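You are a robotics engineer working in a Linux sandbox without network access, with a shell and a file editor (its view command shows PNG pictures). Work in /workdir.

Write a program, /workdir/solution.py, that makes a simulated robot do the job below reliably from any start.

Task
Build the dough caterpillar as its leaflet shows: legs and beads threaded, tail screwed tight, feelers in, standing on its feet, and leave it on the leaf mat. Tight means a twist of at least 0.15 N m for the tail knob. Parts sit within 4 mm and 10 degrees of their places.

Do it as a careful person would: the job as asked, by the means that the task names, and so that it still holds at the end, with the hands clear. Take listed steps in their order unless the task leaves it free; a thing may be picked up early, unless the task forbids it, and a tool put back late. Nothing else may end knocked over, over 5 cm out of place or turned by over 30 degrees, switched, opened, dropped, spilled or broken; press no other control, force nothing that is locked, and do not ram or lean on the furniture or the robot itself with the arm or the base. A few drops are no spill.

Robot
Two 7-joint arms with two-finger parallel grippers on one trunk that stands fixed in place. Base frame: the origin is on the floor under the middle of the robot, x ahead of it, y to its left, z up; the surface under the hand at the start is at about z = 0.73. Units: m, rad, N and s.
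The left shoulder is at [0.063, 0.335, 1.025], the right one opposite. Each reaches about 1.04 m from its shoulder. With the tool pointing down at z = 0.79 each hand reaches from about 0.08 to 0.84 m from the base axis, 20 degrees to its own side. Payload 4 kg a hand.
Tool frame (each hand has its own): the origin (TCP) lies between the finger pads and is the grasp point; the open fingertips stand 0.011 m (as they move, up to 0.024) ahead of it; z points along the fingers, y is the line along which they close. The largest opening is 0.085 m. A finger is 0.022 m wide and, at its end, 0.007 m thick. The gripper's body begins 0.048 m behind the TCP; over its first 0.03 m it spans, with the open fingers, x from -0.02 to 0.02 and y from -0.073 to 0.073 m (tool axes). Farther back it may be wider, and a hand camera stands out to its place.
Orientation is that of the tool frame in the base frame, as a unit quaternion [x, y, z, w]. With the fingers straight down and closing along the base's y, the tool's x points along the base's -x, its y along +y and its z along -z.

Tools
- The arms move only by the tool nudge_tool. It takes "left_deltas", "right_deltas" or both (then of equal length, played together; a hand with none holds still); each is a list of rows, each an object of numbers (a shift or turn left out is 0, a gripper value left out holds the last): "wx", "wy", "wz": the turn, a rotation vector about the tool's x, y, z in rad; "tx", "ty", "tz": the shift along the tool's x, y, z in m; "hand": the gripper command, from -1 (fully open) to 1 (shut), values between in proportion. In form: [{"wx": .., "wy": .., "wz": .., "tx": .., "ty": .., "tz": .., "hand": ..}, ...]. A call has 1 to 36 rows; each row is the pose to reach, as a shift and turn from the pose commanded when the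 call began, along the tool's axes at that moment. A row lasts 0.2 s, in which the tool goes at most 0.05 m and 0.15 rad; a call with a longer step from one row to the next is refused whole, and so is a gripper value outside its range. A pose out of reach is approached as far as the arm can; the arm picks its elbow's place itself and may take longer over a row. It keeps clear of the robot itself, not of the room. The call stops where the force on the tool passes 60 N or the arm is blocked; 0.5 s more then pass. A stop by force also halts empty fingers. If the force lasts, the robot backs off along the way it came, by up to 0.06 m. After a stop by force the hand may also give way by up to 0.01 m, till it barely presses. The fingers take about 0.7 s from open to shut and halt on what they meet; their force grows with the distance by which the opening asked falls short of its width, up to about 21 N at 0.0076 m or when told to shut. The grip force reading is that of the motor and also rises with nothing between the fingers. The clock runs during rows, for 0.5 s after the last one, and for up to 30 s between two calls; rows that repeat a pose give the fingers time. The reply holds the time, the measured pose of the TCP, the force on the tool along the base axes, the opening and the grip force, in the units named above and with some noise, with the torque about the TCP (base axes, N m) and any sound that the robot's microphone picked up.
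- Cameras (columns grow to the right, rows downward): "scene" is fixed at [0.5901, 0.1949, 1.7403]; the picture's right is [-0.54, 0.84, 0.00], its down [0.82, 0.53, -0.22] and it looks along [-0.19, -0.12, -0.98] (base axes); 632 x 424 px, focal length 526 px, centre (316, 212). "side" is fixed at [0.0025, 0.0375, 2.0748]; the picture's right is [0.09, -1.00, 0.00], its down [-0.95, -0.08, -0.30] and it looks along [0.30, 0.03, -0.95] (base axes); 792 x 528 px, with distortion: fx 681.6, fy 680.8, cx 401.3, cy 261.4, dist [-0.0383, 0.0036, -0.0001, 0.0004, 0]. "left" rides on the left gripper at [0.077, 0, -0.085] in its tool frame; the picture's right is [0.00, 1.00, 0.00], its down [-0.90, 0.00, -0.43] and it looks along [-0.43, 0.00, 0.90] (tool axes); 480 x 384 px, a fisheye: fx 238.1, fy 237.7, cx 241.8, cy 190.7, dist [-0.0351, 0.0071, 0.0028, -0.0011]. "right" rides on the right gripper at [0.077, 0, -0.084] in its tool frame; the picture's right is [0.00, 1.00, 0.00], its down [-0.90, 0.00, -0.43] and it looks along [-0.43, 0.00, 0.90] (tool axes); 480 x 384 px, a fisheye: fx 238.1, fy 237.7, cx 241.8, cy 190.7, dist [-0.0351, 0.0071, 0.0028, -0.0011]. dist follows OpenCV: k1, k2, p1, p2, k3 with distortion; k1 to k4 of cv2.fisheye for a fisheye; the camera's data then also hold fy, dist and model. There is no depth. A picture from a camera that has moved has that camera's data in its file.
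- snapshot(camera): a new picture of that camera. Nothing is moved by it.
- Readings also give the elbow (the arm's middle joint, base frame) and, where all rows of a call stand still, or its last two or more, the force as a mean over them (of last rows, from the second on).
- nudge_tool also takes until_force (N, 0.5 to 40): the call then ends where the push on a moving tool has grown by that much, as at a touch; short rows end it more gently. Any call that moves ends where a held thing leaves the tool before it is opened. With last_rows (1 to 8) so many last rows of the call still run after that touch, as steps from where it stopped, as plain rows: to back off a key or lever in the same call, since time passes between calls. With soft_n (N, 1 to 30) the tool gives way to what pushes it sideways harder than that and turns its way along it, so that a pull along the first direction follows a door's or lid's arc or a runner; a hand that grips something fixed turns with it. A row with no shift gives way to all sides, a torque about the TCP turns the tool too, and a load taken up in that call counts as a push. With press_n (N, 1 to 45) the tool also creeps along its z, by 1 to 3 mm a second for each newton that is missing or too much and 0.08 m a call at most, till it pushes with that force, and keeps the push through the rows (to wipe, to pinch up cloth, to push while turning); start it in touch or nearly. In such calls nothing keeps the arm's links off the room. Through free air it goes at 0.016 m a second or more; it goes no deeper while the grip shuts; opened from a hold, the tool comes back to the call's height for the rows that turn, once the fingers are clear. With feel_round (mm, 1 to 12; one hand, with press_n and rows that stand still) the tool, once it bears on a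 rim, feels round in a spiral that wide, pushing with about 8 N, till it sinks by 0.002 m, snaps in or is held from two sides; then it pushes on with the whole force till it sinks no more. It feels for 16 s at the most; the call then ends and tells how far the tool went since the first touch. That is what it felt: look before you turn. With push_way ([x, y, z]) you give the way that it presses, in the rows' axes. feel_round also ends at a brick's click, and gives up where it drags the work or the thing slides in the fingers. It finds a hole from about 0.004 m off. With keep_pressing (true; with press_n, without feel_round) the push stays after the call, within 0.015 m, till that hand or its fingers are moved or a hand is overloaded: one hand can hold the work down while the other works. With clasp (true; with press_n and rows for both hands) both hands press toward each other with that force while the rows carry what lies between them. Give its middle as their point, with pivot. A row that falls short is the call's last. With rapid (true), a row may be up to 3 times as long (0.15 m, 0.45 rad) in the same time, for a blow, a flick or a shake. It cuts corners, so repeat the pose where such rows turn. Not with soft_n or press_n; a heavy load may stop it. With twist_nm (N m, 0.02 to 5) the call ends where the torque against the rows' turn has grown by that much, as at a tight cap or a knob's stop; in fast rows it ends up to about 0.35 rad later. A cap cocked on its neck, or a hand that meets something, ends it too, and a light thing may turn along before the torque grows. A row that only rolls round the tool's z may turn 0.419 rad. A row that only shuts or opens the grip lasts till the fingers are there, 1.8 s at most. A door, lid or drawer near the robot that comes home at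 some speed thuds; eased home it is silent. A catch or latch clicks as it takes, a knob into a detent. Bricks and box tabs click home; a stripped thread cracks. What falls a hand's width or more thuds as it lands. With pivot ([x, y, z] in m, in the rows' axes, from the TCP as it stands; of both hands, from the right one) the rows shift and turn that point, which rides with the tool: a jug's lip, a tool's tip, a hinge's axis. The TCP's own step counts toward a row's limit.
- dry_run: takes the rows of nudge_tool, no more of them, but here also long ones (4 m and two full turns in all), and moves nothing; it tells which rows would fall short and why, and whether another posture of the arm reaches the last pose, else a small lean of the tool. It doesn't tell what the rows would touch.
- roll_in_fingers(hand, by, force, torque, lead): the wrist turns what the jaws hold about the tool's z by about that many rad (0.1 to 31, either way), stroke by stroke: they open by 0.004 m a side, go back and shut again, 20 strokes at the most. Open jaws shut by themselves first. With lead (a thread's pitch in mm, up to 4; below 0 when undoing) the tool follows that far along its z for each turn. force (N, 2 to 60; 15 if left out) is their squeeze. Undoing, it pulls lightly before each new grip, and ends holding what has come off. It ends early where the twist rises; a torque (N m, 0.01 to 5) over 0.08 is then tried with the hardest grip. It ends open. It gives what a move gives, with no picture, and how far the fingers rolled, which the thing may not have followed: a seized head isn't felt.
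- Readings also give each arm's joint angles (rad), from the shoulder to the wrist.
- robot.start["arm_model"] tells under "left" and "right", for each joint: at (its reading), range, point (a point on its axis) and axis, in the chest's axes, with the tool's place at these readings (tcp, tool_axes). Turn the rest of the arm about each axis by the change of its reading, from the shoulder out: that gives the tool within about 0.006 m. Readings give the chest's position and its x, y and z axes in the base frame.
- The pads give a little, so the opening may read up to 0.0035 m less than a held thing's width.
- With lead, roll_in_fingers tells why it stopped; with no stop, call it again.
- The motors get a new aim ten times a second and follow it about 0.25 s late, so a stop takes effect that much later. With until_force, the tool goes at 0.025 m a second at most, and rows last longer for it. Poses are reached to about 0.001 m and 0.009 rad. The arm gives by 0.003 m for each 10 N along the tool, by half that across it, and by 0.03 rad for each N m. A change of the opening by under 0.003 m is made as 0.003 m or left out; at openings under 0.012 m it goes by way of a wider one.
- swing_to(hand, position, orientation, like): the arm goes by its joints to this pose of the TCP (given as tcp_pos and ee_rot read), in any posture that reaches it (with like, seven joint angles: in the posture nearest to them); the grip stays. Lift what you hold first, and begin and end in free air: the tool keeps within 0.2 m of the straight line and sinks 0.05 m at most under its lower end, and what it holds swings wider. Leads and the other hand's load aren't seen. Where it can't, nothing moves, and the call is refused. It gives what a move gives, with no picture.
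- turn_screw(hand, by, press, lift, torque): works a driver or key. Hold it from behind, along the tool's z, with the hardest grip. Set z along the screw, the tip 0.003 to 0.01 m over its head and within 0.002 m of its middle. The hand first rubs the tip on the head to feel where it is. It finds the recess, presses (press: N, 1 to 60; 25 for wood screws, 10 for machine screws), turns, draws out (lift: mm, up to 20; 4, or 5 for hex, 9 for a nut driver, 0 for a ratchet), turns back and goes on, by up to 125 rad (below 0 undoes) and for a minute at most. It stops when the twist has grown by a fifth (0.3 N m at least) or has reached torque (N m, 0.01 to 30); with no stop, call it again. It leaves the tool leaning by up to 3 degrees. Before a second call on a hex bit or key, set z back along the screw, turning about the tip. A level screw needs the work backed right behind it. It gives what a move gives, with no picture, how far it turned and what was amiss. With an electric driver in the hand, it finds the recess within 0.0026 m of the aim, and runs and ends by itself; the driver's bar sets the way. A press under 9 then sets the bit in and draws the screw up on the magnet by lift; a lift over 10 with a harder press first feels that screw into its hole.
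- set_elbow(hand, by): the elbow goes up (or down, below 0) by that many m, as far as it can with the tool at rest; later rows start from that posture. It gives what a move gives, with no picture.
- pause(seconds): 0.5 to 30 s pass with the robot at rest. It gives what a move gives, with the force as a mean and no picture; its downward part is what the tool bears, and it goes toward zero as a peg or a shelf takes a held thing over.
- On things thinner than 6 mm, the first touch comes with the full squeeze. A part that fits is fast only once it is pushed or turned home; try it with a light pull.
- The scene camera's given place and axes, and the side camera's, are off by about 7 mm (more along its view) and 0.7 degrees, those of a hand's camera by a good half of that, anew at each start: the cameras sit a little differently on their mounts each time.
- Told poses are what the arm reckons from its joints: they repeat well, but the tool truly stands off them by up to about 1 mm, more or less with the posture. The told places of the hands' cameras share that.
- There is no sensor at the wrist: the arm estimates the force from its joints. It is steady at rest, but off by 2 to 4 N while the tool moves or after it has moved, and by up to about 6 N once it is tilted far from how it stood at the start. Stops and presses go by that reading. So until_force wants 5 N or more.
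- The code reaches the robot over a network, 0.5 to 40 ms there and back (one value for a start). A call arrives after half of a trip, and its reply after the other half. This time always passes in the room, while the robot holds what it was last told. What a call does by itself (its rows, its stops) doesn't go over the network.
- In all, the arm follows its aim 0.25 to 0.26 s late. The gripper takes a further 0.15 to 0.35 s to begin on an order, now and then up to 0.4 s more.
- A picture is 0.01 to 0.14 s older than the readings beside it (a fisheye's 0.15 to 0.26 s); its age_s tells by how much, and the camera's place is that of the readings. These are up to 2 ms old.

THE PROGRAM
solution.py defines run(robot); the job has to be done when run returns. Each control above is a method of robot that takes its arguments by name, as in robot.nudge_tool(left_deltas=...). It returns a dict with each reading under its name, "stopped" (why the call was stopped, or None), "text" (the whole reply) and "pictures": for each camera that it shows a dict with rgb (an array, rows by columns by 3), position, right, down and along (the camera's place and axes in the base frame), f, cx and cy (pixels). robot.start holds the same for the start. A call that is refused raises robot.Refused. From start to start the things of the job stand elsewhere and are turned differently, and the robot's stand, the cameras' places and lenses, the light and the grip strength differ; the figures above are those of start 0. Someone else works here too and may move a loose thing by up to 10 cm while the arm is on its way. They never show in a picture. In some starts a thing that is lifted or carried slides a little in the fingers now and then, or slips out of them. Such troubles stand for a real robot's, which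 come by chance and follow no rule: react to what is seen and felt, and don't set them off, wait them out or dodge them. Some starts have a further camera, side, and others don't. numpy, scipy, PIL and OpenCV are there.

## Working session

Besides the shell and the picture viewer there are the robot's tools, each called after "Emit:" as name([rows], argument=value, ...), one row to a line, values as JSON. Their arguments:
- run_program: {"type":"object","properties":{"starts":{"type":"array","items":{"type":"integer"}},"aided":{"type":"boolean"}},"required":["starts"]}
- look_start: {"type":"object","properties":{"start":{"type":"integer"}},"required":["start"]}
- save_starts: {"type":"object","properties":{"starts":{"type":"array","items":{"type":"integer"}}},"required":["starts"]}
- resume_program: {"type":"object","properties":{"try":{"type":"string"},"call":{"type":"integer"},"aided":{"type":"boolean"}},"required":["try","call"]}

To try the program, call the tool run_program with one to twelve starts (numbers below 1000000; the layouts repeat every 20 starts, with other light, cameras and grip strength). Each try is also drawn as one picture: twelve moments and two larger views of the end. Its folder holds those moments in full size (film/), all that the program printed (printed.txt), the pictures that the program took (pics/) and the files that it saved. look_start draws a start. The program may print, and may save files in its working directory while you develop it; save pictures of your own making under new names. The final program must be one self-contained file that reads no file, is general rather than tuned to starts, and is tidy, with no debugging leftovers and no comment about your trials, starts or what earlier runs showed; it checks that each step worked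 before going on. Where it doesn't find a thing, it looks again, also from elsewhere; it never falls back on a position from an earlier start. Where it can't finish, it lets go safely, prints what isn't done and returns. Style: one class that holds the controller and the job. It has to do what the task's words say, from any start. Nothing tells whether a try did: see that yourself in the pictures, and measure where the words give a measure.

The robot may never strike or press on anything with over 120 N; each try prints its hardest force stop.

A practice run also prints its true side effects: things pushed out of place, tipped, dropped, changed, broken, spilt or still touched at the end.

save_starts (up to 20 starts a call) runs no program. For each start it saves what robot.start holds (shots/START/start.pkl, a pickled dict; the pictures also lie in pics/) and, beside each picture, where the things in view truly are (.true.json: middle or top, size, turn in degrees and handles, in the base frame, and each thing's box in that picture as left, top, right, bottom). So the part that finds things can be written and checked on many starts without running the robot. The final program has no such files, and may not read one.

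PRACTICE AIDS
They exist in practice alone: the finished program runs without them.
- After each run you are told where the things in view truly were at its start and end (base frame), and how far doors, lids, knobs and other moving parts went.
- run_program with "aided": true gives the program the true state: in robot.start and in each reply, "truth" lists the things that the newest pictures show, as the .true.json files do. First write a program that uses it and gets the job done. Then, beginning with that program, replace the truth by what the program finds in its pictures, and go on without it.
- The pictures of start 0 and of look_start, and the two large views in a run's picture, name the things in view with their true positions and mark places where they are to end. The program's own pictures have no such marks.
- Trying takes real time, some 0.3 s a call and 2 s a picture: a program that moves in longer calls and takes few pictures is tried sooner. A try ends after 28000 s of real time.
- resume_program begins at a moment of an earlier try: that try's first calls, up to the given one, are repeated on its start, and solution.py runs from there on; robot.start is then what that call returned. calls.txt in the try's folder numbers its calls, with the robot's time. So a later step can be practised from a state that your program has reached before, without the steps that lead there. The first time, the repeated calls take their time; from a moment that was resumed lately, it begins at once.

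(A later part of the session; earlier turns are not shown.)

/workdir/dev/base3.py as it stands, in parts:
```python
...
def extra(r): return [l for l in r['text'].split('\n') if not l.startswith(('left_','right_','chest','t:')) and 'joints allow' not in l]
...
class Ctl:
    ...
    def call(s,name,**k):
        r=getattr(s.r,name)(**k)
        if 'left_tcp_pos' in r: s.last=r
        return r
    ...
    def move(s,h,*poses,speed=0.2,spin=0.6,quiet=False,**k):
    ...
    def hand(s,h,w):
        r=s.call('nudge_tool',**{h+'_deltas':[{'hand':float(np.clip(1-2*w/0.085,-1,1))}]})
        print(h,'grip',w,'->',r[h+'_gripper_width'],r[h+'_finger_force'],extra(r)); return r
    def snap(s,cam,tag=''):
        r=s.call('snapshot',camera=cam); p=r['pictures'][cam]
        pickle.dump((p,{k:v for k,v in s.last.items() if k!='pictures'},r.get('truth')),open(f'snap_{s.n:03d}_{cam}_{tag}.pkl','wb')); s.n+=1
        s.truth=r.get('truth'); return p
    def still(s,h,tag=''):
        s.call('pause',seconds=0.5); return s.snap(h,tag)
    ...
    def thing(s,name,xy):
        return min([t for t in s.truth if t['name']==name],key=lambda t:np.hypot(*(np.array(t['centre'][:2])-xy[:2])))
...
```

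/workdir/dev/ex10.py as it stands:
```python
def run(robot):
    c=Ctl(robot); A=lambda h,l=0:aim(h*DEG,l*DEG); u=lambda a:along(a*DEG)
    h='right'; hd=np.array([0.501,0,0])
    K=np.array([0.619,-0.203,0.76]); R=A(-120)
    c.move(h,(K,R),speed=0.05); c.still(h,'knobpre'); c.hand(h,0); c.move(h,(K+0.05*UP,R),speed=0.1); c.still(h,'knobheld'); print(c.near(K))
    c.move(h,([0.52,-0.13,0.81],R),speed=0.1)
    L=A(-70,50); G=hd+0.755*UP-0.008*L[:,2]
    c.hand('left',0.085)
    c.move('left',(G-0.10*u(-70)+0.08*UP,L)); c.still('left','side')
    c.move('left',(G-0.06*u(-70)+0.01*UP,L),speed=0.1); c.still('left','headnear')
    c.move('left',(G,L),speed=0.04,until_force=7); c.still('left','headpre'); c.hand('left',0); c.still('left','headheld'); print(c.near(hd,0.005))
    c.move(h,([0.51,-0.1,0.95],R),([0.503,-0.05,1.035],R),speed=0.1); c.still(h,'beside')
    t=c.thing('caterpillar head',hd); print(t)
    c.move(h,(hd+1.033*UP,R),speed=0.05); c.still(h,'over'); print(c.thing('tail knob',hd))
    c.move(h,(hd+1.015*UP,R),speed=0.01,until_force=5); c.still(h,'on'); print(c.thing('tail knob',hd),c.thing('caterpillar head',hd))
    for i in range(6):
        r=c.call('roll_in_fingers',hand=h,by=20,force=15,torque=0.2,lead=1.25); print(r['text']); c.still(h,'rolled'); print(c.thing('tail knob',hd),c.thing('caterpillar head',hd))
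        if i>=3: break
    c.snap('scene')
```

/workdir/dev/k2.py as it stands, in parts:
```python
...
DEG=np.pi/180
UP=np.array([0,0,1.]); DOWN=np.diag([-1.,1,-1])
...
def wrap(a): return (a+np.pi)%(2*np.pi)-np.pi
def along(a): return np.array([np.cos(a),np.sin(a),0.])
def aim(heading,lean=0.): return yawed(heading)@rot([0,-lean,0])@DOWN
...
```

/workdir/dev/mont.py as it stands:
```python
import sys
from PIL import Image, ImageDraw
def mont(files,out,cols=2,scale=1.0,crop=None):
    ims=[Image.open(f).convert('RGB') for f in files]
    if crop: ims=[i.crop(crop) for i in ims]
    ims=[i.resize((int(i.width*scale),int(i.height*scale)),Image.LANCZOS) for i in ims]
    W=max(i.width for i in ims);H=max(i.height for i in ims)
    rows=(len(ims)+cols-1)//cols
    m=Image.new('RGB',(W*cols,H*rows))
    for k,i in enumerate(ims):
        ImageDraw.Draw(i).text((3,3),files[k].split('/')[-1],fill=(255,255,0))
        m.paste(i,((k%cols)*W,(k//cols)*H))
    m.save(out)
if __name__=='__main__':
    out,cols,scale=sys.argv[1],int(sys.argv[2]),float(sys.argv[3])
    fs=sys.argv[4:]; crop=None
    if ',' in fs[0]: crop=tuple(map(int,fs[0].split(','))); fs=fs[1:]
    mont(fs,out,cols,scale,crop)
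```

```bash
cd /workdir; cut -c1-420 runs/011_start0/printed.txt | grep -v "^left_\|^chest\|right_joint\|right_elbow"; tail -14 runs/011_start0/calls.txt
```

```text
right to [ 0.619 -0.203  0.76 ] err [0.7 0.1 0. ] [-0.18 -0.37 -0.1 ] strain [0.0] dq [ 0.   -0.   -0.01  0.    0.01 -0.01 -0.01] F [1.3, 1.2, -0.9] []
right grip 0 -> 0.0317 21.3 []
right to [ 0.619 -0.203  0.81 ] err [ 0.2 -0.1 -0.2] [-0.1  -0.06  0.  ] strain [0.0] dq [-0.   -0.   -0.01 -0.    0.01 -0.01 -0.01] F [1.6, 1.0, -2.2] []
[('tail k', [0.619, -0.203, 0.796], -69.0, 1)]
right to [ 0.52 -0.13  0.81] err [-0.3 -0.5  0.5] [0.1  0.06 0.  ] strain [0.0] dq [-0. -0.  0.  0. -0.  0.  0.] F [1.4, 0.1, -0.6] []
left grip 0.085 -> 0.0853 0.0 []
left to [0.4647 0.0997 0.8401] err [-2.   1.  -0.1] [ 0.31  0.29 -0.43] strain [0.01] dq [-0.01 -0.   -0.02 -0.    0.02 -0.02 -0.01] F [-0.5, 3.1, -1.9] []
left to [0.4784 0.0621 0.7701] err [ 1.  -0.2 -0.8] [-0.06  0.1   0.08] strain [0.0] dq [ 0.    0.    0.   -0.    0.01  0.   -0.01] F [-0.1, 2.0, -1.1] []
left to [0.4989 0.0058 0.7601] err [-0.2 -0.3 -0.1] [-0.06  0.1   0.08] strain [0.0] dq [ 0.   -0.    0.01  0.    0.    0.   -0.01] F [-1.2, 3.2, -1.9] []
left grip 0 -> 0.0547 17.7 []
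[]
right to [ 0.503 -0.05   1.035] err [-0.1  0.   0.5] [0.1  0.06 0.  ] strain [0.0, 0.0] dq [ 0.    0.    0.01 -0.   -0.01  0.    0.  ] F [0.9, 0.1, -1.6] []
{'name': 'caterpillar head', 'centre': [0.479, -0.02, 0.865], 'size': [0.054, 0.054, 0.265], 'yaw': 5.0, 'tilt': 15, 'foot_top_z': [0.728, 1.003]}
right to [0.501 0.    1.033] err [-0.3 -0.1 -0.5] [-0.06  0.1   0.41] strain [0.0] dq [-0.01 -0.   -0.02 -0.    0.01 -0.    0.  ] F [0.2, 0.0, -1.5] []
{'name': 'tail knob', 'centre': [0.501, 0.0, 1.019], 'size': [0.032, 0.032, 0.034], 'yaw': -69.0, 'tilt': 1, 'foot_top_z': [1.002, 1.036]}
right to [0.501 0.    1.015] err [ 0.   0.5 -0.5] [-0.26 -0.02  0.  ] strain [0.0] dq [ 0.01  0.01  0.02 -0.   -0.01  0.    0.01] F [0.0, 0.9, -1.0] []
{'name': 'tail knob', 'centre': [0.501, 0.0, 1.001], 'size': [0.032, 0.032, 0.034], 'yaw': -69.0, 'tilt': 0, 'foot_top_z': [0.984, 1.018]} {'name': 'caterpillar head', 'centre': [0.478, -0.02, 0.865], 'size': [0.054, 0.054, 0.265], 'yaw': 4.0, 'tilt': 15, 'foot_top_z': [0.727, 1.003]}
t: 490.2
right_tcp_pos: [0.4999, 0.0006, 1.0106]
right_ee_rot: [0.985, 0.173, 0.0, 0.0]
right_contact_force: [1.9, 0.4, -0.3]
right_mean force: [1.95, 0.38, -0.37]
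right_wrist_torque: [-0.06, 0.27, 0.03]
right_gripper_width: 0.0
right_finger_force: 14.1
heard: thud
fingers rolled: 3.84
strokes: 2
stopped: the grip shut on nothing
{'name': 'tail knob', 'centre': [0.642, 0.01, 0.746], 'size': [0.032, 0.032, 0.034], 'yaw': 92.0, 'tilt': 90, 'foot_top_z': [0.724, 0.768]} {'name': 'caterpillar head', 'centre': [0.476, -0.021, 0.865], 'size': [0.054, 0.054, 0.265], 'yaw': 4.0, 'tilt': 16, 'foot_top_z': [0.727, 1.002]}
t: 493.3
right_tcp_pos: [0.4999, 0.0006, 1.0106]
right_ee_rot: [0.985, 0.173, 0.0, 0.0]
right_contact_force: [1.8, 0.3, -0.3]
right_mean force: [1.95, 0.39, -0.42]
right_wrist_torque: [-0.06, 0.24, 0.03]
right_gripper_width: 0.0
right_finger_force: 13.5
fingers rolled: 0.0
strokes: 0
stopped: the jaws are shut, and hold nothing
{'name': 'tail knob', 'centre': [0.642, 0.01, 0.746], 'size': [0.032, 0.032, 0.034], 'yaw': 92.0, 'tilt': 90, 'foot_top_z': [0.724, 0.768]} {'name': 'caterpillar head', 'centre': [0.476, -0.021, 0.865], 'size': [0.054, 0.054, 0.265], 'yaw': 4.0, 'tilt': 16, 'foot_top_z': [0.727, 1.002]}
t: 496.3
right_tcp_pos: [0.4999, 0.0005, 1.0106]
right_ee_rot: [0.985, 0.173, 0.0, 0.0]
right_contact_force: [2.0, 0.4, -0.5]
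right_mean force: [1.96, 0.37, -0.47]
right_wrist_torque: [-0.05, 0.27, 0.04]
right_gripper_width: 0.0
right_finger_force: 14.2
fingers rolled: 0.0
strokes: 0
stopped: the jaws are shut, and hold nothing
{'name': 'tail knob', 'centre': [0.642, 0.01, 0.746], 'size': [0.032, 0.032, 0.034], 'yaw': 92.0, 'tilt': 90, 'foot_top_z': [0.724, 0.768]} {'name': 'caterpillar head', 'centre': [0.476, -0.021, 0.865], 'size': [0.054, 0.054, 0.265], 'yaw': 4.0, 'tilt': 16, 'foot_top_z': [0.727, 1.002]}
t: 499.4
right_tcp_pos: [0.4999, 0.0005, 1.0106]
right_ee_rot: [0.985, 0.173, 0.0, 0.0]
right_contact_force: [1.9, 0.5, -0.5]
right_mean force: [1.94, 0.37, -0.45]
right_wrist_torque: [-0.06, 0.26, 0.06]
right_gripper_width: 0.0
right_finger_force: 13.7
fingers rolled: 0.0
strokes: 0
stopped: the jaws are shut, and hold nothing
{'name': 'tail knob', 'centre': [0.642, 0.01, 0.746], 'size': [0.032, 0.032, 0.034], 'yaw': 92.0, 'tilt': 90, 'foot_top_z': [0.724, 0.768]} {'name': 'caterpillar head', 'centre': [0.476, -0.021, 0.865], 'size': [0.054, 0.054, 0.265], 'yaw': 4.0, 'tilt': 16, 'foot_top_z': [0.727, 1.002]}
410 466.1 s snapshot
411 490.2 s roll_in_fingers
412 491.2 s pause
413 491.3 s snapshot
414 493.3 s roll_in_fingers
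415 494.3 s pause
416 494.3 s snapshot
417 496.3 s roll_in_fingers
418 497.4 s pause
419 497.4 s snapshot
420 499.4 s roll_in_fingers
421 500.4 s pause
422 500.4 s snapshot
423 500.5 s snapshot
```

```bash
cd /workdir; ls runs/011_start0/pics runs/011_start0/*.pkl; python3 dev/mont.py v/a.png 3 1.1 $(ls runs/011_start0/pics/*_left.png | tail -4) $(ls runs/011_start0/pics/*_right.png | sed -n 3,4p)
```

```text
runs/011_start0/snap_000_right_knobpre.pkl
runs/011_start0/snap_001_right_knobheld.pkl
runs/011_start0/snap_002_left_side.pkl
runs/011_start0/snap_003_left_headnear.pkl
runs/011_start0/snap_004_left_headpre.pkl
runs/011_start0/snap_005_left_headheld.pkl
runs/011_start0/snap_006_right_beside.pkl
runs/011_start0/snap_007_right_over.pkl
runs/011_start0/snap_008_right_on.pkl
runs/011_start0/snap_009_right_rolled.pkl
runs/011_start0/snap_010_right_rolled.pkl
runs/011_start0/snap_011_right_rolled.pkl
runs/011_start0/snap_012_right_rolled.pkl
runs/011_start0/snap_013_scene_.pkl

runs/011_start0/pics:
424_right.json
424_right.png
428_right.json
428_right.png
432_right.json
432_right.png
437_left.json
437_left.png
440_left.json
440_left.png
443_left.json
443_left.png
447_left.json
447_left.png
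450_right.json
450_right.png
453_right.json
453_right.png
456_right.json
456_right.png
460_right.json
460_right.png
463_right.json
463_right.png
466_right.json
466_right.png
469_right.json
469_right.png
470_scene.json
470_scene.png
```

View /workdir/v/a.png

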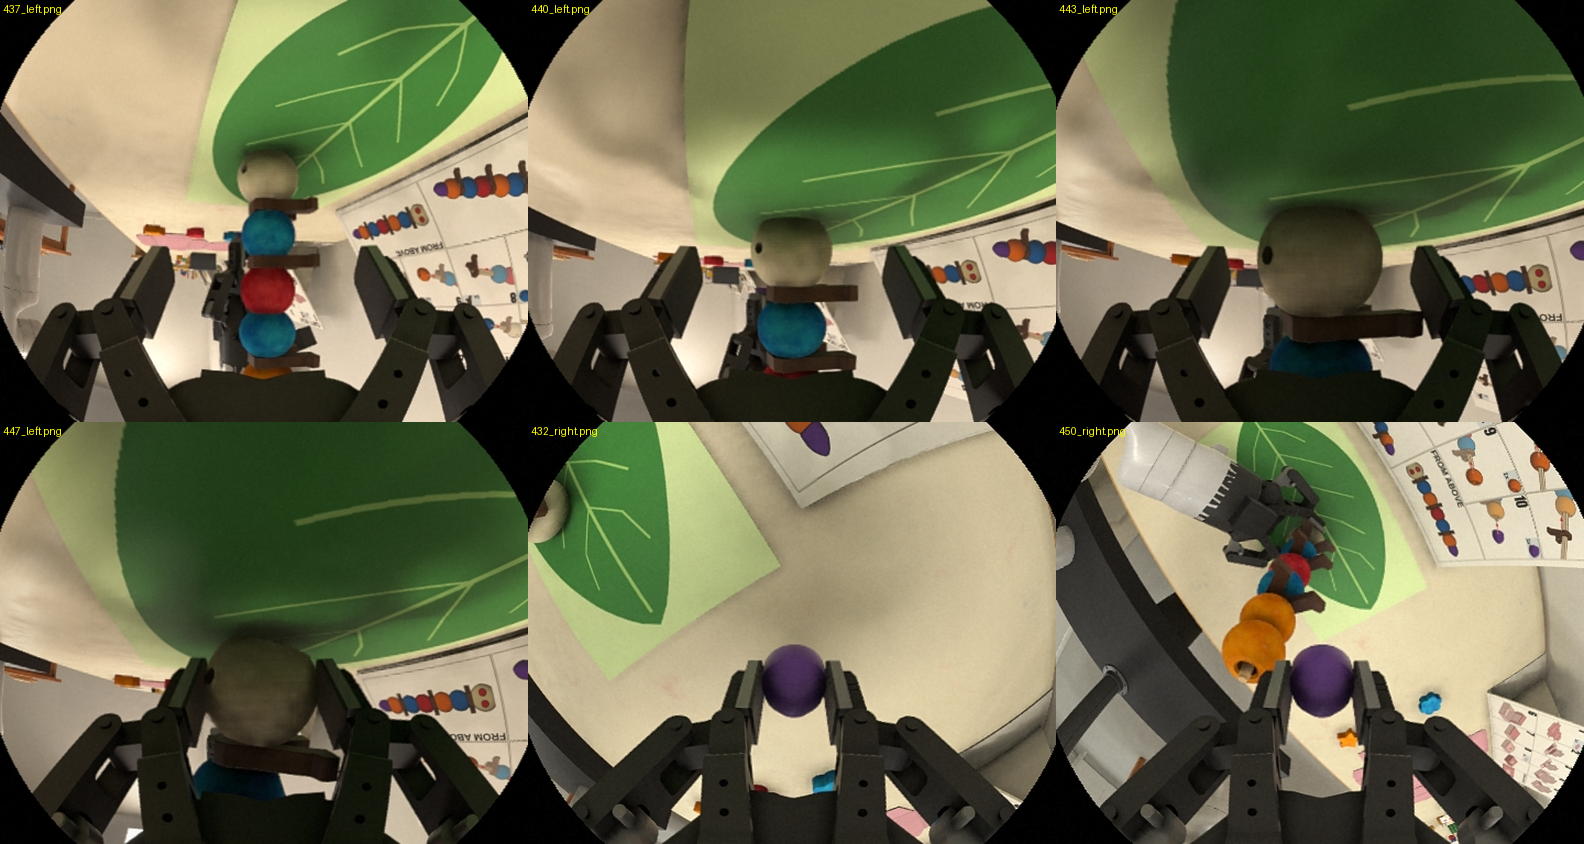

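```bash
cd /workdir; python3 - <<'E'
s=open('dev/ex10.py').read()
s=s.replace("L=A(-70,50)","L=A(0,50)").replace("u(-70)","u(0)")
s=s.replace("c.move('left',(G-0.10*u(0)+0.08*UP,L))","c.move('left',([0.36,0.12,0.95],A(90)),([0.36,0.08,0.93],A(0)),(G-0.08*u(0)+0.08*UP,L))")
s=s.replace("t=c.thing('caterpillar head',hd); print(t)","t=c.thing('caterpillar head',hd); print(t); assert t['tilt']<3; hd=hd+2*(np.array([*t['centre'][:2],0])-hd)*(t['tilt']>0)")
s=s.replace("print(r['text'])","print(r['right_tcp_pos'],r['right_contact_force'],r['right_wrist_torque'],r['right_gripper_width'],extra(r))")
open('dev/ex10.py','w').write(s)
E
cat dev/k2.py dev/st0.py dev/base3.py dev/ex10.py > solution.py
```

```text
(no output)
```

Emit:
resume_program(try="010_start0", call=380, aided=true)

```text
start 0: the program ran to its end; ended at 691 s after 44 calls; force stops 0; side effects: grub head is still touched; picture: runs/012_start0/film.png
truly, at the start (base frame, m): leaf mat top [0.535, 0.04, 0.732], turned -90.0 degrees; caterpillar head middle [0.524, -0.005, 0.864], turned -6.0 degrees; leg piece middle [0.357, 0.102, 0.735], turned -11.0 degrees; dough bead middle [0.356, -0.029, 0.748], turned 95.0 degrees; dough bead middle [0.44, 0.284, 0.748], turned 97.0 degrees; leg piece middle [0.337, -0.226, 0.735], turned -5.0 degrees; dough bead middle [0.379, -0.119, 0.748], turned 86.0 degrees; dough bead middle [0.315, 0.179, 0.748], turned 64.0 degrees; leg piece middle [0.366, 0.314, 0.735], turned -172.0 degrees; dough bead middle [0.504, -0.218, 0.748], turned 91.0 degrees; feeler middle [0.559, 0.361, 0.765], turned 104.0 degrees; feeler middle [0.571, 0.314, 0.765], turned 104.0 degrees; tail knob middle [0.619, -0.203, 0.747], turned -69.0 degrees; feeler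 block middle [0.565, 0.338, 0.741], turned -76.0 degrees; door lever middle [0.088, 0.522, 1.021], turned to -0.0 degrees (shut 0.0, open 40.0); dough caterpillar leaflet middle [0.756, 0.077, 0.863], turned -89.0 degrees
truly, at the end (base frame, m): leaf mat top [0.535, 0.04, 0.732], turned -90.0 degrees; caterpillar head middle [0.5, 0.002, 0.864], turned 0.0 degrees; leg piece middle [0.51, 0.001, 0.779], turned -1.0 degrees; dough bead middle [0.501, 0.001, 0.802], turned 105.0 degrees; dough bead middle [0.499, 0.004, 0.929], turned 99.0 degrees; leg piece middle [0.51, 0.002, 0.825], turned -1.0 degrees; dough bead middle [0.5, 0.003, 0.848], turned 90.0 degrees; dough bead middle [0.499, 0.004, 0.883], turned 66.0 degrees; leg piece middle [0.509, 0.004, 0.907], turned -1.0 degrees; dough bead middle [0.497, 0.004, 0.965], turned 94.0 degrees; feeler middle [0.559, 0.361, 0.765], turned 104.0 degrees; feeler middle [0.571, 0.314, 0.765], turned 104.0 degrees; tail knob middle [0.498, 0.005, 1.0], turned 103.0 degrees; dough caterpillar leaflet middle [0.756, 0.077, 0.863], turned -89.0 degrees; feeler block middle [0.565, 0.338, 0.741], turned -76.0 degrees; heart middle [0.467, -0.383, 0.739], turned -80.0 degrees
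truly, parts that move: door lever turns from 0 (shut) to 40 (open) degrees: -0 at the start, -0 to -0 on the way, -0 at the end
: [0.054, 0.054, 0.265], 'yaw': 0.0, 'tilt': 0, 'foot_top_z': [0.732, 0.997]}
right to [0.501 0.    1.033] err [-0.3 -0.3 -0.8] [-0.06  0.1  -0.25] strain [0.0] dq [-0.01 -0.   -0.01  0.    0.01 -0.   -0.01] F [0.5, -0.4, -1.9] []
{'name': 'tail knob', 'centre': [0.501, -0.001, 1.02], 'size': [0.032, 0.032, 0.034], 'yaw': -70.0, 'tilt': 1, 'foot_top_z': [1.003, 1.037]}
STOP [0.5017 0.0001 1.021 ] [-0.1, 1.0, 0.1] ["stopped in row 8 (right hand): the force on the tool changed by as much as was asked; the commanded pose now lies on the row's line, as far along as the tool got"]
{'name': 'tail knob', 'centre': [0.501, 0.0, 1.007], 'size': [0.032, 0.032, 0.034], 'yaw': -70.0, 'tilt': 0, 'foot_top_z': [0.991, 1.024]} {'name': 'caterpillar head', 'centre': [0.501, 0.0, 0.864], 'size': [0.054, 0.054, 0.265], 'yaw': 0.0, 'tilt': 0, 'foot_top_z': [0.732, 0.997]}
[0.5024, 0.0, 1.0199] [1.0, 0.2, -0.5] [-0.07, 0.15, -0.01] 0.0475 ['fingers rolled: 10.123', 'strokes: 7']
{'name': 'tail knob', 'centre': [0.502, 0.0, 1.006], 'size': [0.032, 0.032, 0.034], 'yaw': 71.0, 'tilt': 0, 'foot_top_z': [0.989, 1.022]} {'name': 'caterpillar head', 'centre': [0.501, 0.0, 0.865], 'size': [0.054, 0.054, 0.265], 'yaw': 0.0, 'tilt': 0, 'foot_top_z': [0.732, 0.997]}
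[0.5009, 0.0028, 1.0179] [1.0, 0.2, -0.6] [-0.04, 0.11, -0.1] 0.0475 ['fingers rolled: 15.359', 'strokes: 6']
{'name': 'tail knob', 'centre': [0.501, 0.002, 1.003], 'size': [0.032, 0.032, 0.034], 'yaw': -92.0, 'tilt': 0, 'foot_top_z': [0.986, 1.02]} {'name': 'caterpillar head', 'centre': [0.501, 0.001, 0.865], 'size': [0.054, 0.054, 0.265], 'yaw': 0.0, 'tilt': 0, 'foot_top_z': [0.732, 0.997]}
[0.4978, 0.0034, 1.0165] [1.2, 0.4, 0.3] [0.0, 0.19, 0.03] 0.0475 ['fingers rolled: 12.392', 'strokes: 5']
{'name': 'tail knob', 'centre': [0.499, 0.004, 1.001], 'size': [0.032, 0.032, 0.034], 'yaw': -83.0, 'tilt': 1, 'foot_top_z': [0.983, 1.018]} {'name': 'caterpillar head', 'centre': [0.5, 0.002, 0.864], 'size': [0.054, 0.054, 0.265], 'yaw': 0.0, 'tilt': 1, 'foot_top_z': [0.731, 0.997]}
[0.498, 0.0042, 1.0167] [1.2, 1.5, -1.9] [-0.35, 0.07, -0.21] 0.0468 ['fingers rolled: 2.496', 'strokes: 3', 'stopped: the twist at the wrist rose to the torque asked for']
{'name': 'tail knob', 'centre': [0.498, 0.005, 1.0], 'size': [0.032, 0.032, 0.034], 'yaw': 103.0, 'tilt': 1, 'foot_top_z': [0.983, 1.017]} {'name': 'caterpillar head', 'centre': [0.5, 0.002, 0.864], 'size': [0.054, 0.054, 0.265], 'yaw': 0.0, 'tilt': 1, 'foot_top_z': [0.731, 0.997]}
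```

```bash
cd /workdir; head -16 runs/012_start0/printed.txt | cut -c1-420; tail -14 runs/012_start0/calls.txt
```

```text
right to [ 0.619 -0.203  0.76 ] err [ 0.7 -0.2 -0.1] [-0.18 -0.37 -0.1 ] strain [0.0] dq [ 0.   -0.   -0.01  0.    0.01 -0.01 -0.01] F [1.7, 1.2, -0.9] []
right grip 0 -> 0.0317 21.2 []
right to [ 0.619 -0.203  0.81 ] err [ 0.   0.4 -0.1] [ 0.16 -0.04 -0.1 ] strain [0.0] dq [-0.01 -0.   -0.02  0.    0.01 -0.01 -0.01] F [1.0, 1.6, -2.0] []
[('tail k', [0.619, -0.204, 0.796], -70.0, 1)]
right to [ 0.52 -0.13  0.81] err [-0.2  0.   1.6] [-0.06  0.1   0.41] strain [0.0] dq [ 0.01  0.    0.02 -0.   -0.01  0.01  0.02] F [1.0, 0.2, -0.7] []
left grip 0.085 -> 0.0853 0.0 []
left to [0.4149 0.     0.8401] err [ 0.8 -1.   0.7] [-0.15  0.35  0.06] strain [0.0, 0.0, 0.0] dq [-0.   -0.   -0.   -0.01 -0.01 -0.01  0.01] F [1.9, 0.5, -1.7] []
left to [0.4349 0.     0.7701] err [-0.2 -0.2  0.1] [ 0.06 -0.05  0.15] strain [0.0] dq [ 0.    0.   -0.   -0.   -0.    0.01  0.  ] F [-0.1, 1.2, -1.1] []
left to [0.4949 0.     0.7601] err [0.3 0.1 0.2] [ 0.   -0.05  0.  ] strain [0.0] dq [ 0.01 -0.    0.01  0.   -0.   -0.01 -0.  ] F [-0.1, 0.7, -1.5] []
left grip 0 -> 0.0493 20.3 []
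[('caterp', [0.501, 0.0, 0.864], 0.0, 0), ('dough ', [0.501, 0.0, 0.802], 105.0, 0), ('dough ', [0.501, -0.001, 0.93], 100.0, 0), ('dough ', [0.501, 0.0, 0.848], 91.0, 0), ('dough ', [0.5, 0.0, 0.884], 67.0, 0), ('dough ', [0.501, -0.001, 0.966], 96.0, 0)]
right to [ 0.503 -0.05   1.035] err [-0.3  0.3  0.4] [-0.06  0.1  -0.1 ] strain [0.0, 0.0] dq [-0.   -0.   -0.01 -0.    0.    0.   -0.01] F [1.2, 0.0, -2.1] []
{'name': 'caterpillar head', 'centre': [0.501, 0.0, 0.864], 'size': [0.054, 0.054, 0.265], 'yaw': 0.0, 'tilt': 0, 'foot_top_z': [0.732, 0.997]}
right to [0.501 0.    1.033] err [-0.3 -0.3 -0.8] [-0.06  0.1  -0.25] strain [0.0] dq [-0.01 -0.   -0.01  0.    0.01 -0.   -0.01] F [0.5, -0.4, -1.9] []
{'name': 'tail knob', 'centre': [0.501, -0.001, 1.02], 'size': [0.032, 0.032, 0.034], 'yaw': -70.0, 'tilt': 1, 'foot_top_z': [1.003, 1.037]}
STOP [0.5017 0.0001 1.021 ] [-0.1, 1.0, 0.1] ["stopped in row 8 (right hand): the force on the tool changed by as much as was asked; the commanded pose now lies on the row's line, as far along as the tool got"]
411 468.4 s snapshot
412 535.5 s roll_in_fingers
413 536.5 s pause
414 536.5 s snapshot
415 600.1 s roll_in_fingers
416 601.1 s pause
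417 601.1 s snapshot
418 660.7 s roll_in_fingers
419 661.7 s pause
420 661.7 s snapshot
421 689.9 s roll_in_fingers
422 690.9 s pause
423 690.9 s snapshot
424 690.9 s snapshot
```

```bash
cd /workdir; for r in 009 010 011 012; do ls -l --time-style=full-iso runs/${r}_start0/printed.txt runs/${r}_start0/film.png $(ls runs/${r}_start0/snap_000*) $(ls runs/${r}_start0/snap_*|tail -1) | cut -c30-; done; ls -l --time-style=full-iso dev/ex8.py dev/ex9.py dev/ex10.py
```

```text
176 1970-01-01 00:00:00.000000000 +0000 runs/009_start0/film.png
777 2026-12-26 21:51:57.286870636 +0000 runs/009_start0/printed.txt
459 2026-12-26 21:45:08.534126440 +0000 runs/009_start0/snap_000_left_park.pkl
458 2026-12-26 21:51:57.286870636 +0000 runs/009_start0/snap_078_left_after.pkl
046 1970-01-01 00:00:00.000000000 +0000 runs/010_start0/film.png
627 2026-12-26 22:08:41.296072643 +0000 runs/010_start0/printed.txt
732 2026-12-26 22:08:34.974969349 +0000 runs/010_start0/snap_000_right_after.pkl
480 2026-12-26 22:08:41.296072643 +0000 runs/010_start0/snap_002_right_knob.pkl
057 1970-01-01 00:00:00.000000000 +0000 runs/011_start0/film.png
835 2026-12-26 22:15:17.930972921 +0000 runs/011_start0/printed.txt
485 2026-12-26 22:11:50.975877487 +0000 runs/011_start0/snap_000_right_knobpre.pkl
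342 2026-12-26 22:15:18.515612117 +0000 runs/011_start0/snap_013_scene_.pkl
089 1970-01-01 00:00:00.000000000 +0000 runs/012_start0/film.png
057 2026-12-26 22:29:06.013691894 +0000 runs/012_start0/printed.txt
483 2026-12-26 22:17:55.076282555 +0000 runs/012_start0/snap_000_right_knobpre.pkl
341 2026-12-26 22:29:06.557090871 +0000 runs/012_start0/snap_013_scene_.pkl
-rw-r--r-- 1 agent agent 1560 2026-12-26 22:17:38.353809212 +0000 dev/ex10.py
-rw-r--r-- 1 agent agent 4449 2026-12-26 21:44:36.582722644 +0000 dev/ex8.py
-rw-r--r-- 1 agent agent 1724 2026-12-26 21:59:59.966906786 +0000 dev/ex9.py
```

```bash
cd /workdir; cat > dev/ex11.py <<'E'
def run(robot):
    c=Ctl(robot); A=lambda h,l=0:aim(h*DEG,l*DEG); u=lambda a:along(a*DEG)
    h='right'; hd=np.array([0.501,0,0])
    def rep(r,tag): print(tag,r['t'],r['right_tcp_pos'],'F',r['right_contact_force'],'T',r['right_wrist_torque'],r['left_wrist_torque'],r['right_gripper_width'],'J7',r['right_joint angles'][6],extra(r))
    def roll(a,step=0.4,tz=0,**k):
        n=int(np.ceil(abs(a)/step)); r=c.call('nudge_tool',right_deltas=[dict(wz=a*i/n,tz=tz*i/n) for i in range(1,n+1)],**k); rep(r,f'roll {a:.2f}'); return r
    def look(): c.still(h,'k'); k=c.thing('tail knob',hd); t=c.thing('caterpillar head',hd); print('      knob',k['centre'],k['yaw'],k['tilt'],'head',t['centre'],t['yaw'],t['tilt'])
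    for i in range(12):
        j=c.last['right_joint angles'][6]
        try: r=roll(j+2.4,tz=(j+2.4)*0.0002,twist_nm=0.15)
        except robot.Refused as e: print(e); r=roll(j+2.4,twist_nm=0.15)
        if i%3==0 or r['stopped']: look()
        if r['stopped']: break
        c.hand(h,0.042); roll(-4.8); c.hand(h,0)
    c.hand(h,0.042); roll(c.last['right_joint angles'][6]-2.0); c.hand(h,0); rep(c.call('pause',seconds=1),'rest')
    for i in range(14):
        roll(0.1 if i<8 else 0.25,step=0.05)
        if i%2: look()
E
cat dev/k2.py dev/st0.py dev/base3.py dev/ex11.py > solution.py
```

```text
(no output)
```

Emit:
resume_program(try="012_start0", call=411, aided=true)

```text
start 0: the program ran to its end; ended at 522 s after 45 calls; force stops 0; side effects: grub head is still touched; grub tail is still touched; picture: runs/013_start0/film.png
truly, at the start (base frame, m): leaf mat top [0.535, 0.04, 0.732], turned -90.0 degrees; caterpillar head middle [0.524, -0.005, 0.864], turned -6.0 degrees; leg piece middle [0.357, 0.102, 0.735], turned -11.0 degrees; dough bead middle [0.356, -0.029, 0.748], turned 95.0 degrees; dough bead middle [0.44, 0.284, 0.748], turned 97.0 degrees; leg piece middle [0.337, -0.226, 0.735], turned -5.0 degrees; dough bead middle [0.379, -0.119, 0.748], turned 86.0 degrees; dough bead middle [0.315, 0.179, 0.748], turned 64.0 degrees; leg piece middle [0.366, 0.314, 0.735], turned -172.0 degrees; dough bead middle [0.504, -0.218, 0.748], turned 91.0 degrees; feeler middle [0.559, 0.361, 0.765], turned 104.0 degrees; feeler middle [0.571, 0.314, 0.765], turned 104.0 degrees; tail knob middle [0.619, -0.203, 0.747], turned -69.0 degrees; feeler block middle [0.565, 0.338, 0.741], turned -76.0 degrees; door lever middle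 [0.088, 0.522, 1.021], turned to -0.0 degrees (shut 0.0, open 40.0); dough caterpillar leaflet middle [0.756, 0.077, 0.863], turned -89.0 degrees
truly, at the end (base frame, m): leaf mat top [0.535, 0.04, 0.732], turned -90.0 degrees; caterpillar head middle [0.501, 0.0, 0.865], turned 0.0 degrees; leg piece middle [0.511, 0.0, 0.779], turned 0.0 degrees; dough bead middle [0.501, 0.0, 0.802], turned 105.0 degrees; dough bead middle [0.502, 0.0, 0.93], turned 100.0 degrees; leg piece middle [0.511, -0.001, 0.825], turned 0.0 degrees; dough bead middle [0.501, 0.0, 0.848], turned 91.0 degrees; dough bead middle [0.501, 0.0, 0.884], turned 67.0 degrees; leg piece middle [0.511, 0.0, 0.907], turned -1.0 degrees; dough bead middle [0.501, -0.001, 0.966], turned 96.0 degrees; feeler middle [0.559, 0.361, 0.765], turned 104.0 degrees; feeler middle [0.571, 0.314, 0.765], turned 104.0 degrees; tail knob middle [0.501, 0.0, 1.006], turned 84.0 degrees; dough caterpillar leaflet middle [0.756, 0.077, 0.863], turned -89.0 degrees; feeler block middle [0.565, 0.338, 0.741], turned -76.0 degrees; heart middle [0.467, -0.383, 0.739], turned -80.0 degrees
truly, parts that move: door lever turns from 0 (shut) to 40 (open) degrees: -0 at the start, -0 to -0 on the way, -0 at the end
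t grip 0.042 -> 0.0418 0.2 []
roll 0.07 495.5 [0.5012, 0.0002, 1.0201] F [1.4, 0.7, -1.2] T [-0.25, 0.19, -0.12] [0.0, -0.24, -0.11] 0.0418 J7 2.011 []
right grip 0 -> 0.0317 21.3 []
rest 498.6 [0.5012, 0.0003, 1.0202] F [1.4, 0.6, -0.9] T [-0.24, 0.19, -0.08] [-0.01, -0.25, -0.13] 0.0317 J7 2.009 []
roll 0.10 499.5 [0.5013, 0.0002, 1.0202] F [1.5, 1.3, -1.2] T [-0.23, 0.27, 0.07] [0.02, -0.23, -0.13] 0.0317 J7 1.923 []
roll 0.10 500.4 [0.5013, 0.0, 1.0202] F [0.8, 1.6, -1.2] T [-0.09, 0.16, 0.0] [0.02, -0.21, -0.14] 0.0317 J7 1.833 []
      knob [0.501, 0.0, 1.006] -156.0 0 head [0.501, 0.0, 0.865] 0.0 0
roll 0.10 502.4 [0.5013, 0.0, 1.0202] F [0.3, 0.3, -0.6] T [-0.03, -0.02, 0.04] [0.02, -0.22, -0.14] 0.0317 J7 1.738 []
roll 0.10 503.3 [0.5012, 0.0, 1.0202] F [1.0, -0.1, 0.1] T [0.18, 0.21, -0.16] [-0.01, -0.23, -0.14] 0.0317 J7 1.651 []
      knob [0.501, 0.0, 1.006] -168.0 0 head [0.501, 0.0, 0.865] 0.0 0
roll 0.10 505.3 [0.5015, -0.0001, 1.0201] F [0.8, 1.0, -0.1] T [-0.14, 0.1, -0.18] [0.03, -0.2, -0.13] 0.0317 J7 1.564 []
roll 0.10 506.2 [0.5015, -0.0002, 1.0201] F [0.5, 0.2, -1.0] T [-0.04, 0.02, 0.0] [0.03, -0.22, -0.12] 0.0317 J7 1.475 []
      knob [0.501, 0.0, 1.006] -180.0 0 head [0.501, 0.0, 0.865] 0.0 0
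roll 0.10 508.1 [0.5014, -0.0001, 1.0201] F [0.1, 1.0, -1.3] T [-0.14, 0.02, 0.09] [0.0, -0.23, -0.17] 0.0317 J7 1.382 []
roll 0.10 509.1 [0.5012, 0.0, 1.0201] F [0.9, 0.8, -2.1] T [-0.16, 0.1, -0.09] [-0.01, -0.23, -0.15] 0.0317 J7 1.292 []
      knob [0.501, 0.0, 1.006] 169.0 0 head [0.501, 0.0, 0.865] 0.0 0
roll 0.25 511.6 [0.5014, -0.0009, 1.02] F [-0.4, -0.4, -2.3] T [-0.11, 0.03, -0.14] [0.07, -0.2, -0.07] 0.0317 J7 1.066 []
roll 0.25 513.1 [0.5016, -0.0002, 1.0202] F [0.9, 0.9, -1.6] T [-0.06, 0.25, -0.14] [0.05, -0.17, -0.07] 0.0317 J7 0.84 []
      knob [0.502, 0.0, 1.006] 141.0 0 head [0.501, 0.0, 0.865] 0.0 0
roll 0.25 515.7 [0.5015, -0.0002, 1.0202] F [0.9, 0.4, -1.9] T [-0.28, 0.0, -0.17] [0.06, -0.21, -0.05] 0.0317 J7 0.613 []
roll 0.25 517.2 [0.5012, -0.0004, 1.0201] F [0.2, 0.3, -1.1] T [-0.04, -0.05, -0.14] [0.08, -0.21, -0.07] 0.0317 J7 0.387 []
      knob [0.502, 0.0, 1.006] 112.0 0 head [0.501, 0.0, 0.865] 0.0 0
roll 0.25 519.8 [0.5011, -0.0004, 1.0201] F [2.1, 1.2, -0.6] T [-0.14, 0.13, 0.02] [0.12, -0.27, -0.07] 0.0317 J7 0.161 []
roll 0.25 521.3 [0.501, -0.0002, 1.0199] F [0.5, -0.5, -0.3] T [0.1, -0.06, -0.02] [0.11, -0.26, -0.07] 0.0317 J7 -0.07 []
      knob [0.501, 0.0, 1.006] 84.0 0 head [0.501, 0.0, 0.865] 0.0 0
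```

```bash
cd /workdir; cut -c1-330 runs/013_start0/printed.txt | grep -v "^right grip"
```

```text
roll 3.09 472.3 [0.5016, 0.0006, 1.0206] F [0.9, 0.3, -0.3] T [-0.03, 0.08, -0.03] [-0.03, -0.24, 0.05] 0.0317 J7 -2.299 []
      knob [0.502, 0.001, 1.007] 113.0 0 head [0.502, 0.001, 0.865] 0.0 0
roll -4.80 479.2 [0.5016, 0.0003, 1.0205] F [0.5, 0.0, -1.7] T [0.07, -0.03, -0.07] [0.08, -0.2, -0.04] 0.0418 J7 1.677 []
roll 4.08 484.3 [0.5007, 0.0003, 1.0197] F [1.0, -0.6, -1.6] T [0.04, -0.05, -0.09] [0.0, -0.23, -0.16] 0.0313 J7 -1.581 []
roll -4.80 490.2 [0.5014, 0.0001, 1.0193] F [0.0, 1.1, -1.4] T [-0.26, 0.02, -0.11] [0.07, -0.24, -0.16] 0.0425 J7 2.347 []
roll 4.75 492.6 [0.5012, 0.0, 1.0202] F [0.9, 0.6, 0.1] T [-0.18, 0.16, 0.06] [-0.07, -0.17, -0.1] 0.0317 J7 2.065 ['stopped in row 2 (right hand): the torque grew by the amount asked; the commanded pose is now the measured one']
      knob [0.501, 0.0, 1.006] -145.0 0 head [0.501, 0.0, 0.865] 0.0 0
roll 0.07 495.5 [0.5012, 0.0002, 1.0201] F [1.4, 0.7, -1.2] T [-0.25, 0.19, -0.12] [0.0, -0.24, -0.11] 0.0418 J7 2.011 []
rest 498.6 [0.5012, 0.0003, 1.0202] F [1.4, 0.6, -0.9] T [-0.24, 0.19, -0.08] [-0.01, -0.25, -0.13] 0.0317 J7 2.009 []
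roll 0.10 499.5 [0.5013, 0.0002, 1.0202] F [1.5, 1.3, -1.2] T [-0.23, 0.27, 0.07] [0.02, -0.23, -0.13] 0.0317 J7 1.923 []
roll 0.10 500.4 [0.5013, 0.0, 1.0202] F [0.8, 1.6, -1.2] T [-0.09, 0.16, 0.0] [0.02, -0.21, -0.14] 0.0317 J7 1.833 []
      knob [0.501, 0.0, 1.006] -156.0 0 head [0.501, 0.0, 0.865] 0.0 0
roll 0.10 502.4 [0.5013, 0.0, 1.0202] F [0.3, 0.3, -0.6] T [-0.03, -0.02, 0.04] [0.02, -0.22, -0.14] 0.0317 J7 1.738 []
roll 0.10 503.3 [0.5012, 0.0, 1.0202] F [1.0, -0.1, 0.1] T [0.18, 0.21, -0.16] [-0.01, -0.23, -0.14] 0.0317 J7 1.651 []
      knob [0.501, 0.0, 1.006] -168.0 0 head [0.501, 0.0, 0.865] 0.0 0
roll 0.10 505.3 [0.5015, -0.0001, 1.0201] F [0.8, 1.0, -0.1] T [-0.14, 0.1, -0.18] [0.03, -0.2, -0.13] 0.0317 J7 1.564 []
roll 0.10 506.2 [0.5015, -0.0002, 1.0201] F [0.5, 0.2, -1.0] T [-0.04, 0.02, 0.0] [0.03, -0.22, -0.12] 0.0317 J7 1.475 []
      knob [0.501, 0.0, 1.006] -180.0 0 head [0.501, 0.0, 0.865] 0.0 0
roll 0.10 508.1 [0.5014, -0.0001, 1.0201] F [0.1, 1.0, -1.3] T [-0.14, 0.02, 0.09] [0.0, -0.23, -0.17] 0.0317 J7 1.382 []
roll 0.10 509.1 [0.5012, 0.0, 1.0201] F [0.9, 0.8, -2.1] T [-0.16, 0.1, -0.09] [-0.01, -0.23, -0.15] 0.0317 J7 1.292 []
      knob [0.501, 0.0, 1.006] 169.0 0 head [0.501, 0.0, 0.865] 0.0 0
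roll 0.25 511.6 [0.5014, -0.0009, 1.02] F [-0.4, -0.4, -2.3] T [-0.11, 0.03, -0.14] [0.07, -0.2, -0.07] 0.0317 J7 1.066 []
roll 0.25 513.1 [0.5016, -0.0002, 1.0202] F [0.9, 0.9, -1.6] T [-0.06, 0.25, -0.14] [0.05, -0.17, -0.07] 0.0317 J7 0.84 []
      knob [0.502, 0.0, 1.006] 141.0 0 head [0.501, 0.0, 0.865] 0.0 0
roll 0.25 515.7 [0.5015, -0.0002, 1.0202] F [0.9, 0.4, -1.9] T [-0.28, 0.0, -0.17] [0.06, -0.21, -0.05] 0.0317 J7 0.613 []
roll 0.25 517.2 [0.5012, -0.0004, 1.0201] F [0.2, 0.3, -1.1] T [-0.04, -0.05, -0.14] [0.08, -0.21, -0.07] 0.0317 J7 0.387 []
      knob [0.502, 0.0, 1.006] 112.0 0 head [0.501, 0.0, 0.865] 0.0 0
roll 0.25 519.8 [0.5011, -0.0004, 1.0201] F [2.1, 1.2, -0.6] T [-0.14, 0.13, 0.02] [0.12, -0.27, -0.07] 0.0317 J7 0.161 []
roll 0.25 521.3 [0.501, -0.0002, 1.0199] F [0.5, -0.5, -0.3] T [0.1, -0.06, -0.02] [0.11, -0.26, -0.07] 0.0317 J7 -0.07 []
      knob [0.501, 0.0, 1.006] 84.0 0 head [0.501, 0.0, 0.865] 0.0 0
```

```bash
cd /workdir; ls -l --time-style=full-iso runs/013_start0/snap_* | cut -c35-; grep snapshot runs/013_start0/calls.txt | tail -9;  ls -l --time-style=full-iso runs/009_start0/snap_*after* | cut -c35-; ls -l --time-style=full-iso runs/012_start0/snap_* | cut -c35-;  grep snapshot runs/012_start0/calls.txt | tail -14
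```

```text
26-12-26 22:34:55.965745665 +0000 runs/013_start0/snap_000_right_k.pkl
26-12-26 22:36:09.407962628 +0000 runs/013_start0/snap_001_right_k.pkl
26-12-26 22:36:42.658420446 +0000 runs/013_start0/snap_002_right_k.pkl
26-12-26 22:36:59.852257771 +0000 runs/013_start0/snap_003_right_k.pkl
26-12-26 22:37:16.518279107 +0000 runs/013_start0/snap_004_right_k.pkl
26-12-26 22:37:33.044491632 +0000 runs/013_start0/snap_005_right_k.pkl
26-12-26 22:37:57.323852675 +0000 runs/013_start0/snap_006_right_k.pkl
26-12-26 22:38:21.468361246 +0000 runs/013_start0/snap_007_right_k.pkl
26-12-26 22:38:44.680891513 +0000 runs/013_start0/snap_008_right_k.pkl
414 473.3 s snapshot
424 493.6 s snapshot
432 501.5 s snapshot
436 504.4 s snapshot
440 507.2 s snapshot
444 510.1 s snapshot
448 514.2 s snapshot
452 518.2 s snapshot
456 522.3 s snapshot
26-12-26 21:46:18.703918007 +0000 runs/009_start0/snap_015_right_after.pkl
26-12-26 21:47:03.429740572 +0000 runs/009_start0/snap_024_right_after.pkl
26-12-26 21:47:39.098152966 +0000 runs/009_start0/snap_033_right_after.pkl
26-12-26 21:48:33.242339668 +0000 runs/009_start0/snap_042_right_after.pkl
26-12-26 21:49:21.677968921 +0000 runs/009_start0/snap_051_right_after.pkl
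26-12-26 21:50:11.214365009 +0000 runs/009_start0/snap_060_left_after.pkl
26-12-26 21:51:03.482036143 +0000 runs/009_start0/snap_069_left_after.pkl
26-12-26 21:51:57.286870636 +0000 runs/009_start0/snap_078_left_after.pkl
26-12-26 22:17:55.076282555 +0000 runs/012_start0/snap_000_right_knobpre.pkl
26-12-26 22:17:59.802621503 +0000 runs/012_start0/snap_001_right_knobheld.pkl
26-12-26 22:18:19.405305155 +0000 runs/012_start0/snap_002_left_side.pkl
26-12-26 22:18:24.020612170 +0000 runs/012_start0/snap_003_left_headnear.pkl
26-12-26 22:18:30.017190542 +0000 runs/012_start0/snap_004_left_headpre.pkl
26-12-26 22:18:37.860107585 +0000 runs/012_start0/snap_005_left_headheld.pkl
26-12-26 22:18:50.374984029 +0000 runs/012_start0/snap_006_right_beside.pkl
26-12-26 22:18:57.757385079 +0000 runs/012_start0/snap_007_right_over.pkl
26-12-26 22:19:05.926417992 +0000 runs/012_start0/snap_008_right_on.pkl
26-12-26 22:21:41.915489354 +0000 runs/012_start0/snap_009_right_rolled.pkl
26-12-26 22:24:36.054466305 +0000 runs/012_start0/snap_010_right_rolled.pkl
26-12-26 22:27:44.245357618 +0000 runs/012_start0/snap_011_right_rolled.pkl
26-12-26 22:29:06.013691894 +0000 runs/012_start0/snap_012_right_rolled.pkl
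26-12-26 22:29:06.557090871 +0000 runs/012_start0/snap_013_scene_.pkl
383 432.0 s snapshot
387 435.3 s snapshot
393 449.1 s snapshot
396 451.4 s snapshot
399 455.4 s snapshot
402 458.3 s snapshot
405 462.4 s snapshot
408 465.2 s snapshot
411 468.4 s snapshot
414 536.5 s snapshot
417 601.1 s snapshot
420 661.7 s snapshot
423 690.9 s snapshot
424 690.9 s snapshot
```

```bash
cd /workdir; tail -2 runs/013_start0/calls.txt; cat > dev/ex12.py <<'E'
def run(robot):
    c=Ctl(robot); A=lambda h,l=0:aim(h*DEG,l*DEG); u=lambda a:along(a*DEG)
    h='right'; hd=np.array([0.501,0,0])
    def rep(r,tag): print(tag,r['t'],r['right_tcp_pos'],'F',r['right_contact_force'],'T',r['right_wrist_torque'],'L',r['left_contact_force'],r['left_wrist_torque'],r['right_gripper_width'],'J7',r['right_joint angles'][6],extra(r))
    def roll(a,step=0.4,tz=0,**k):
        n=int(np.ceil(abs(a)/step)); r=c.call('nudge_tool',right_deltas=[dict(wz=a*i/n,tz=tz*i/n) for i in range(1,n+1)],**k); rep(r,f'roll {a:.2f}'); return r
    def look(): c.snap(h,'k'); k=c.thing('tail knob',hd); t=c.thing('caterpillar head',hd); print('      knob',k['centre'],k['yaw'],k['tilt'],'head',t['centre'],t['yaw'],t['tilt']); return k['yaw']
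    c.hand(h,0.04); roll(-2.5); c.hand(h,0)
    for i in range(5):
        roll(4.9,tz=0.001); look(); c.hand(h,0.04); roll(-4.9); c.hand(h,0)
    y=look(); still=0
    for k in range(2):
        for i in range(12):
            roll(0.4,step=0.2,tz=0.00008); y2=look(); still+=abs(wrap((y2-y)*DEG))<0.1; y=y2
            if still>=3: break
        c.hand(h,0.04); rep(c.last,'open')
        if still>=3: break
        roll(-4.8); c.hand(h,0)
E
cat dev/k2.py dev/st0.py dev/base3.py dev/ex12.py > solution.py
```

```text
455 522.3 s pause
456 522.3 s snapshot
```

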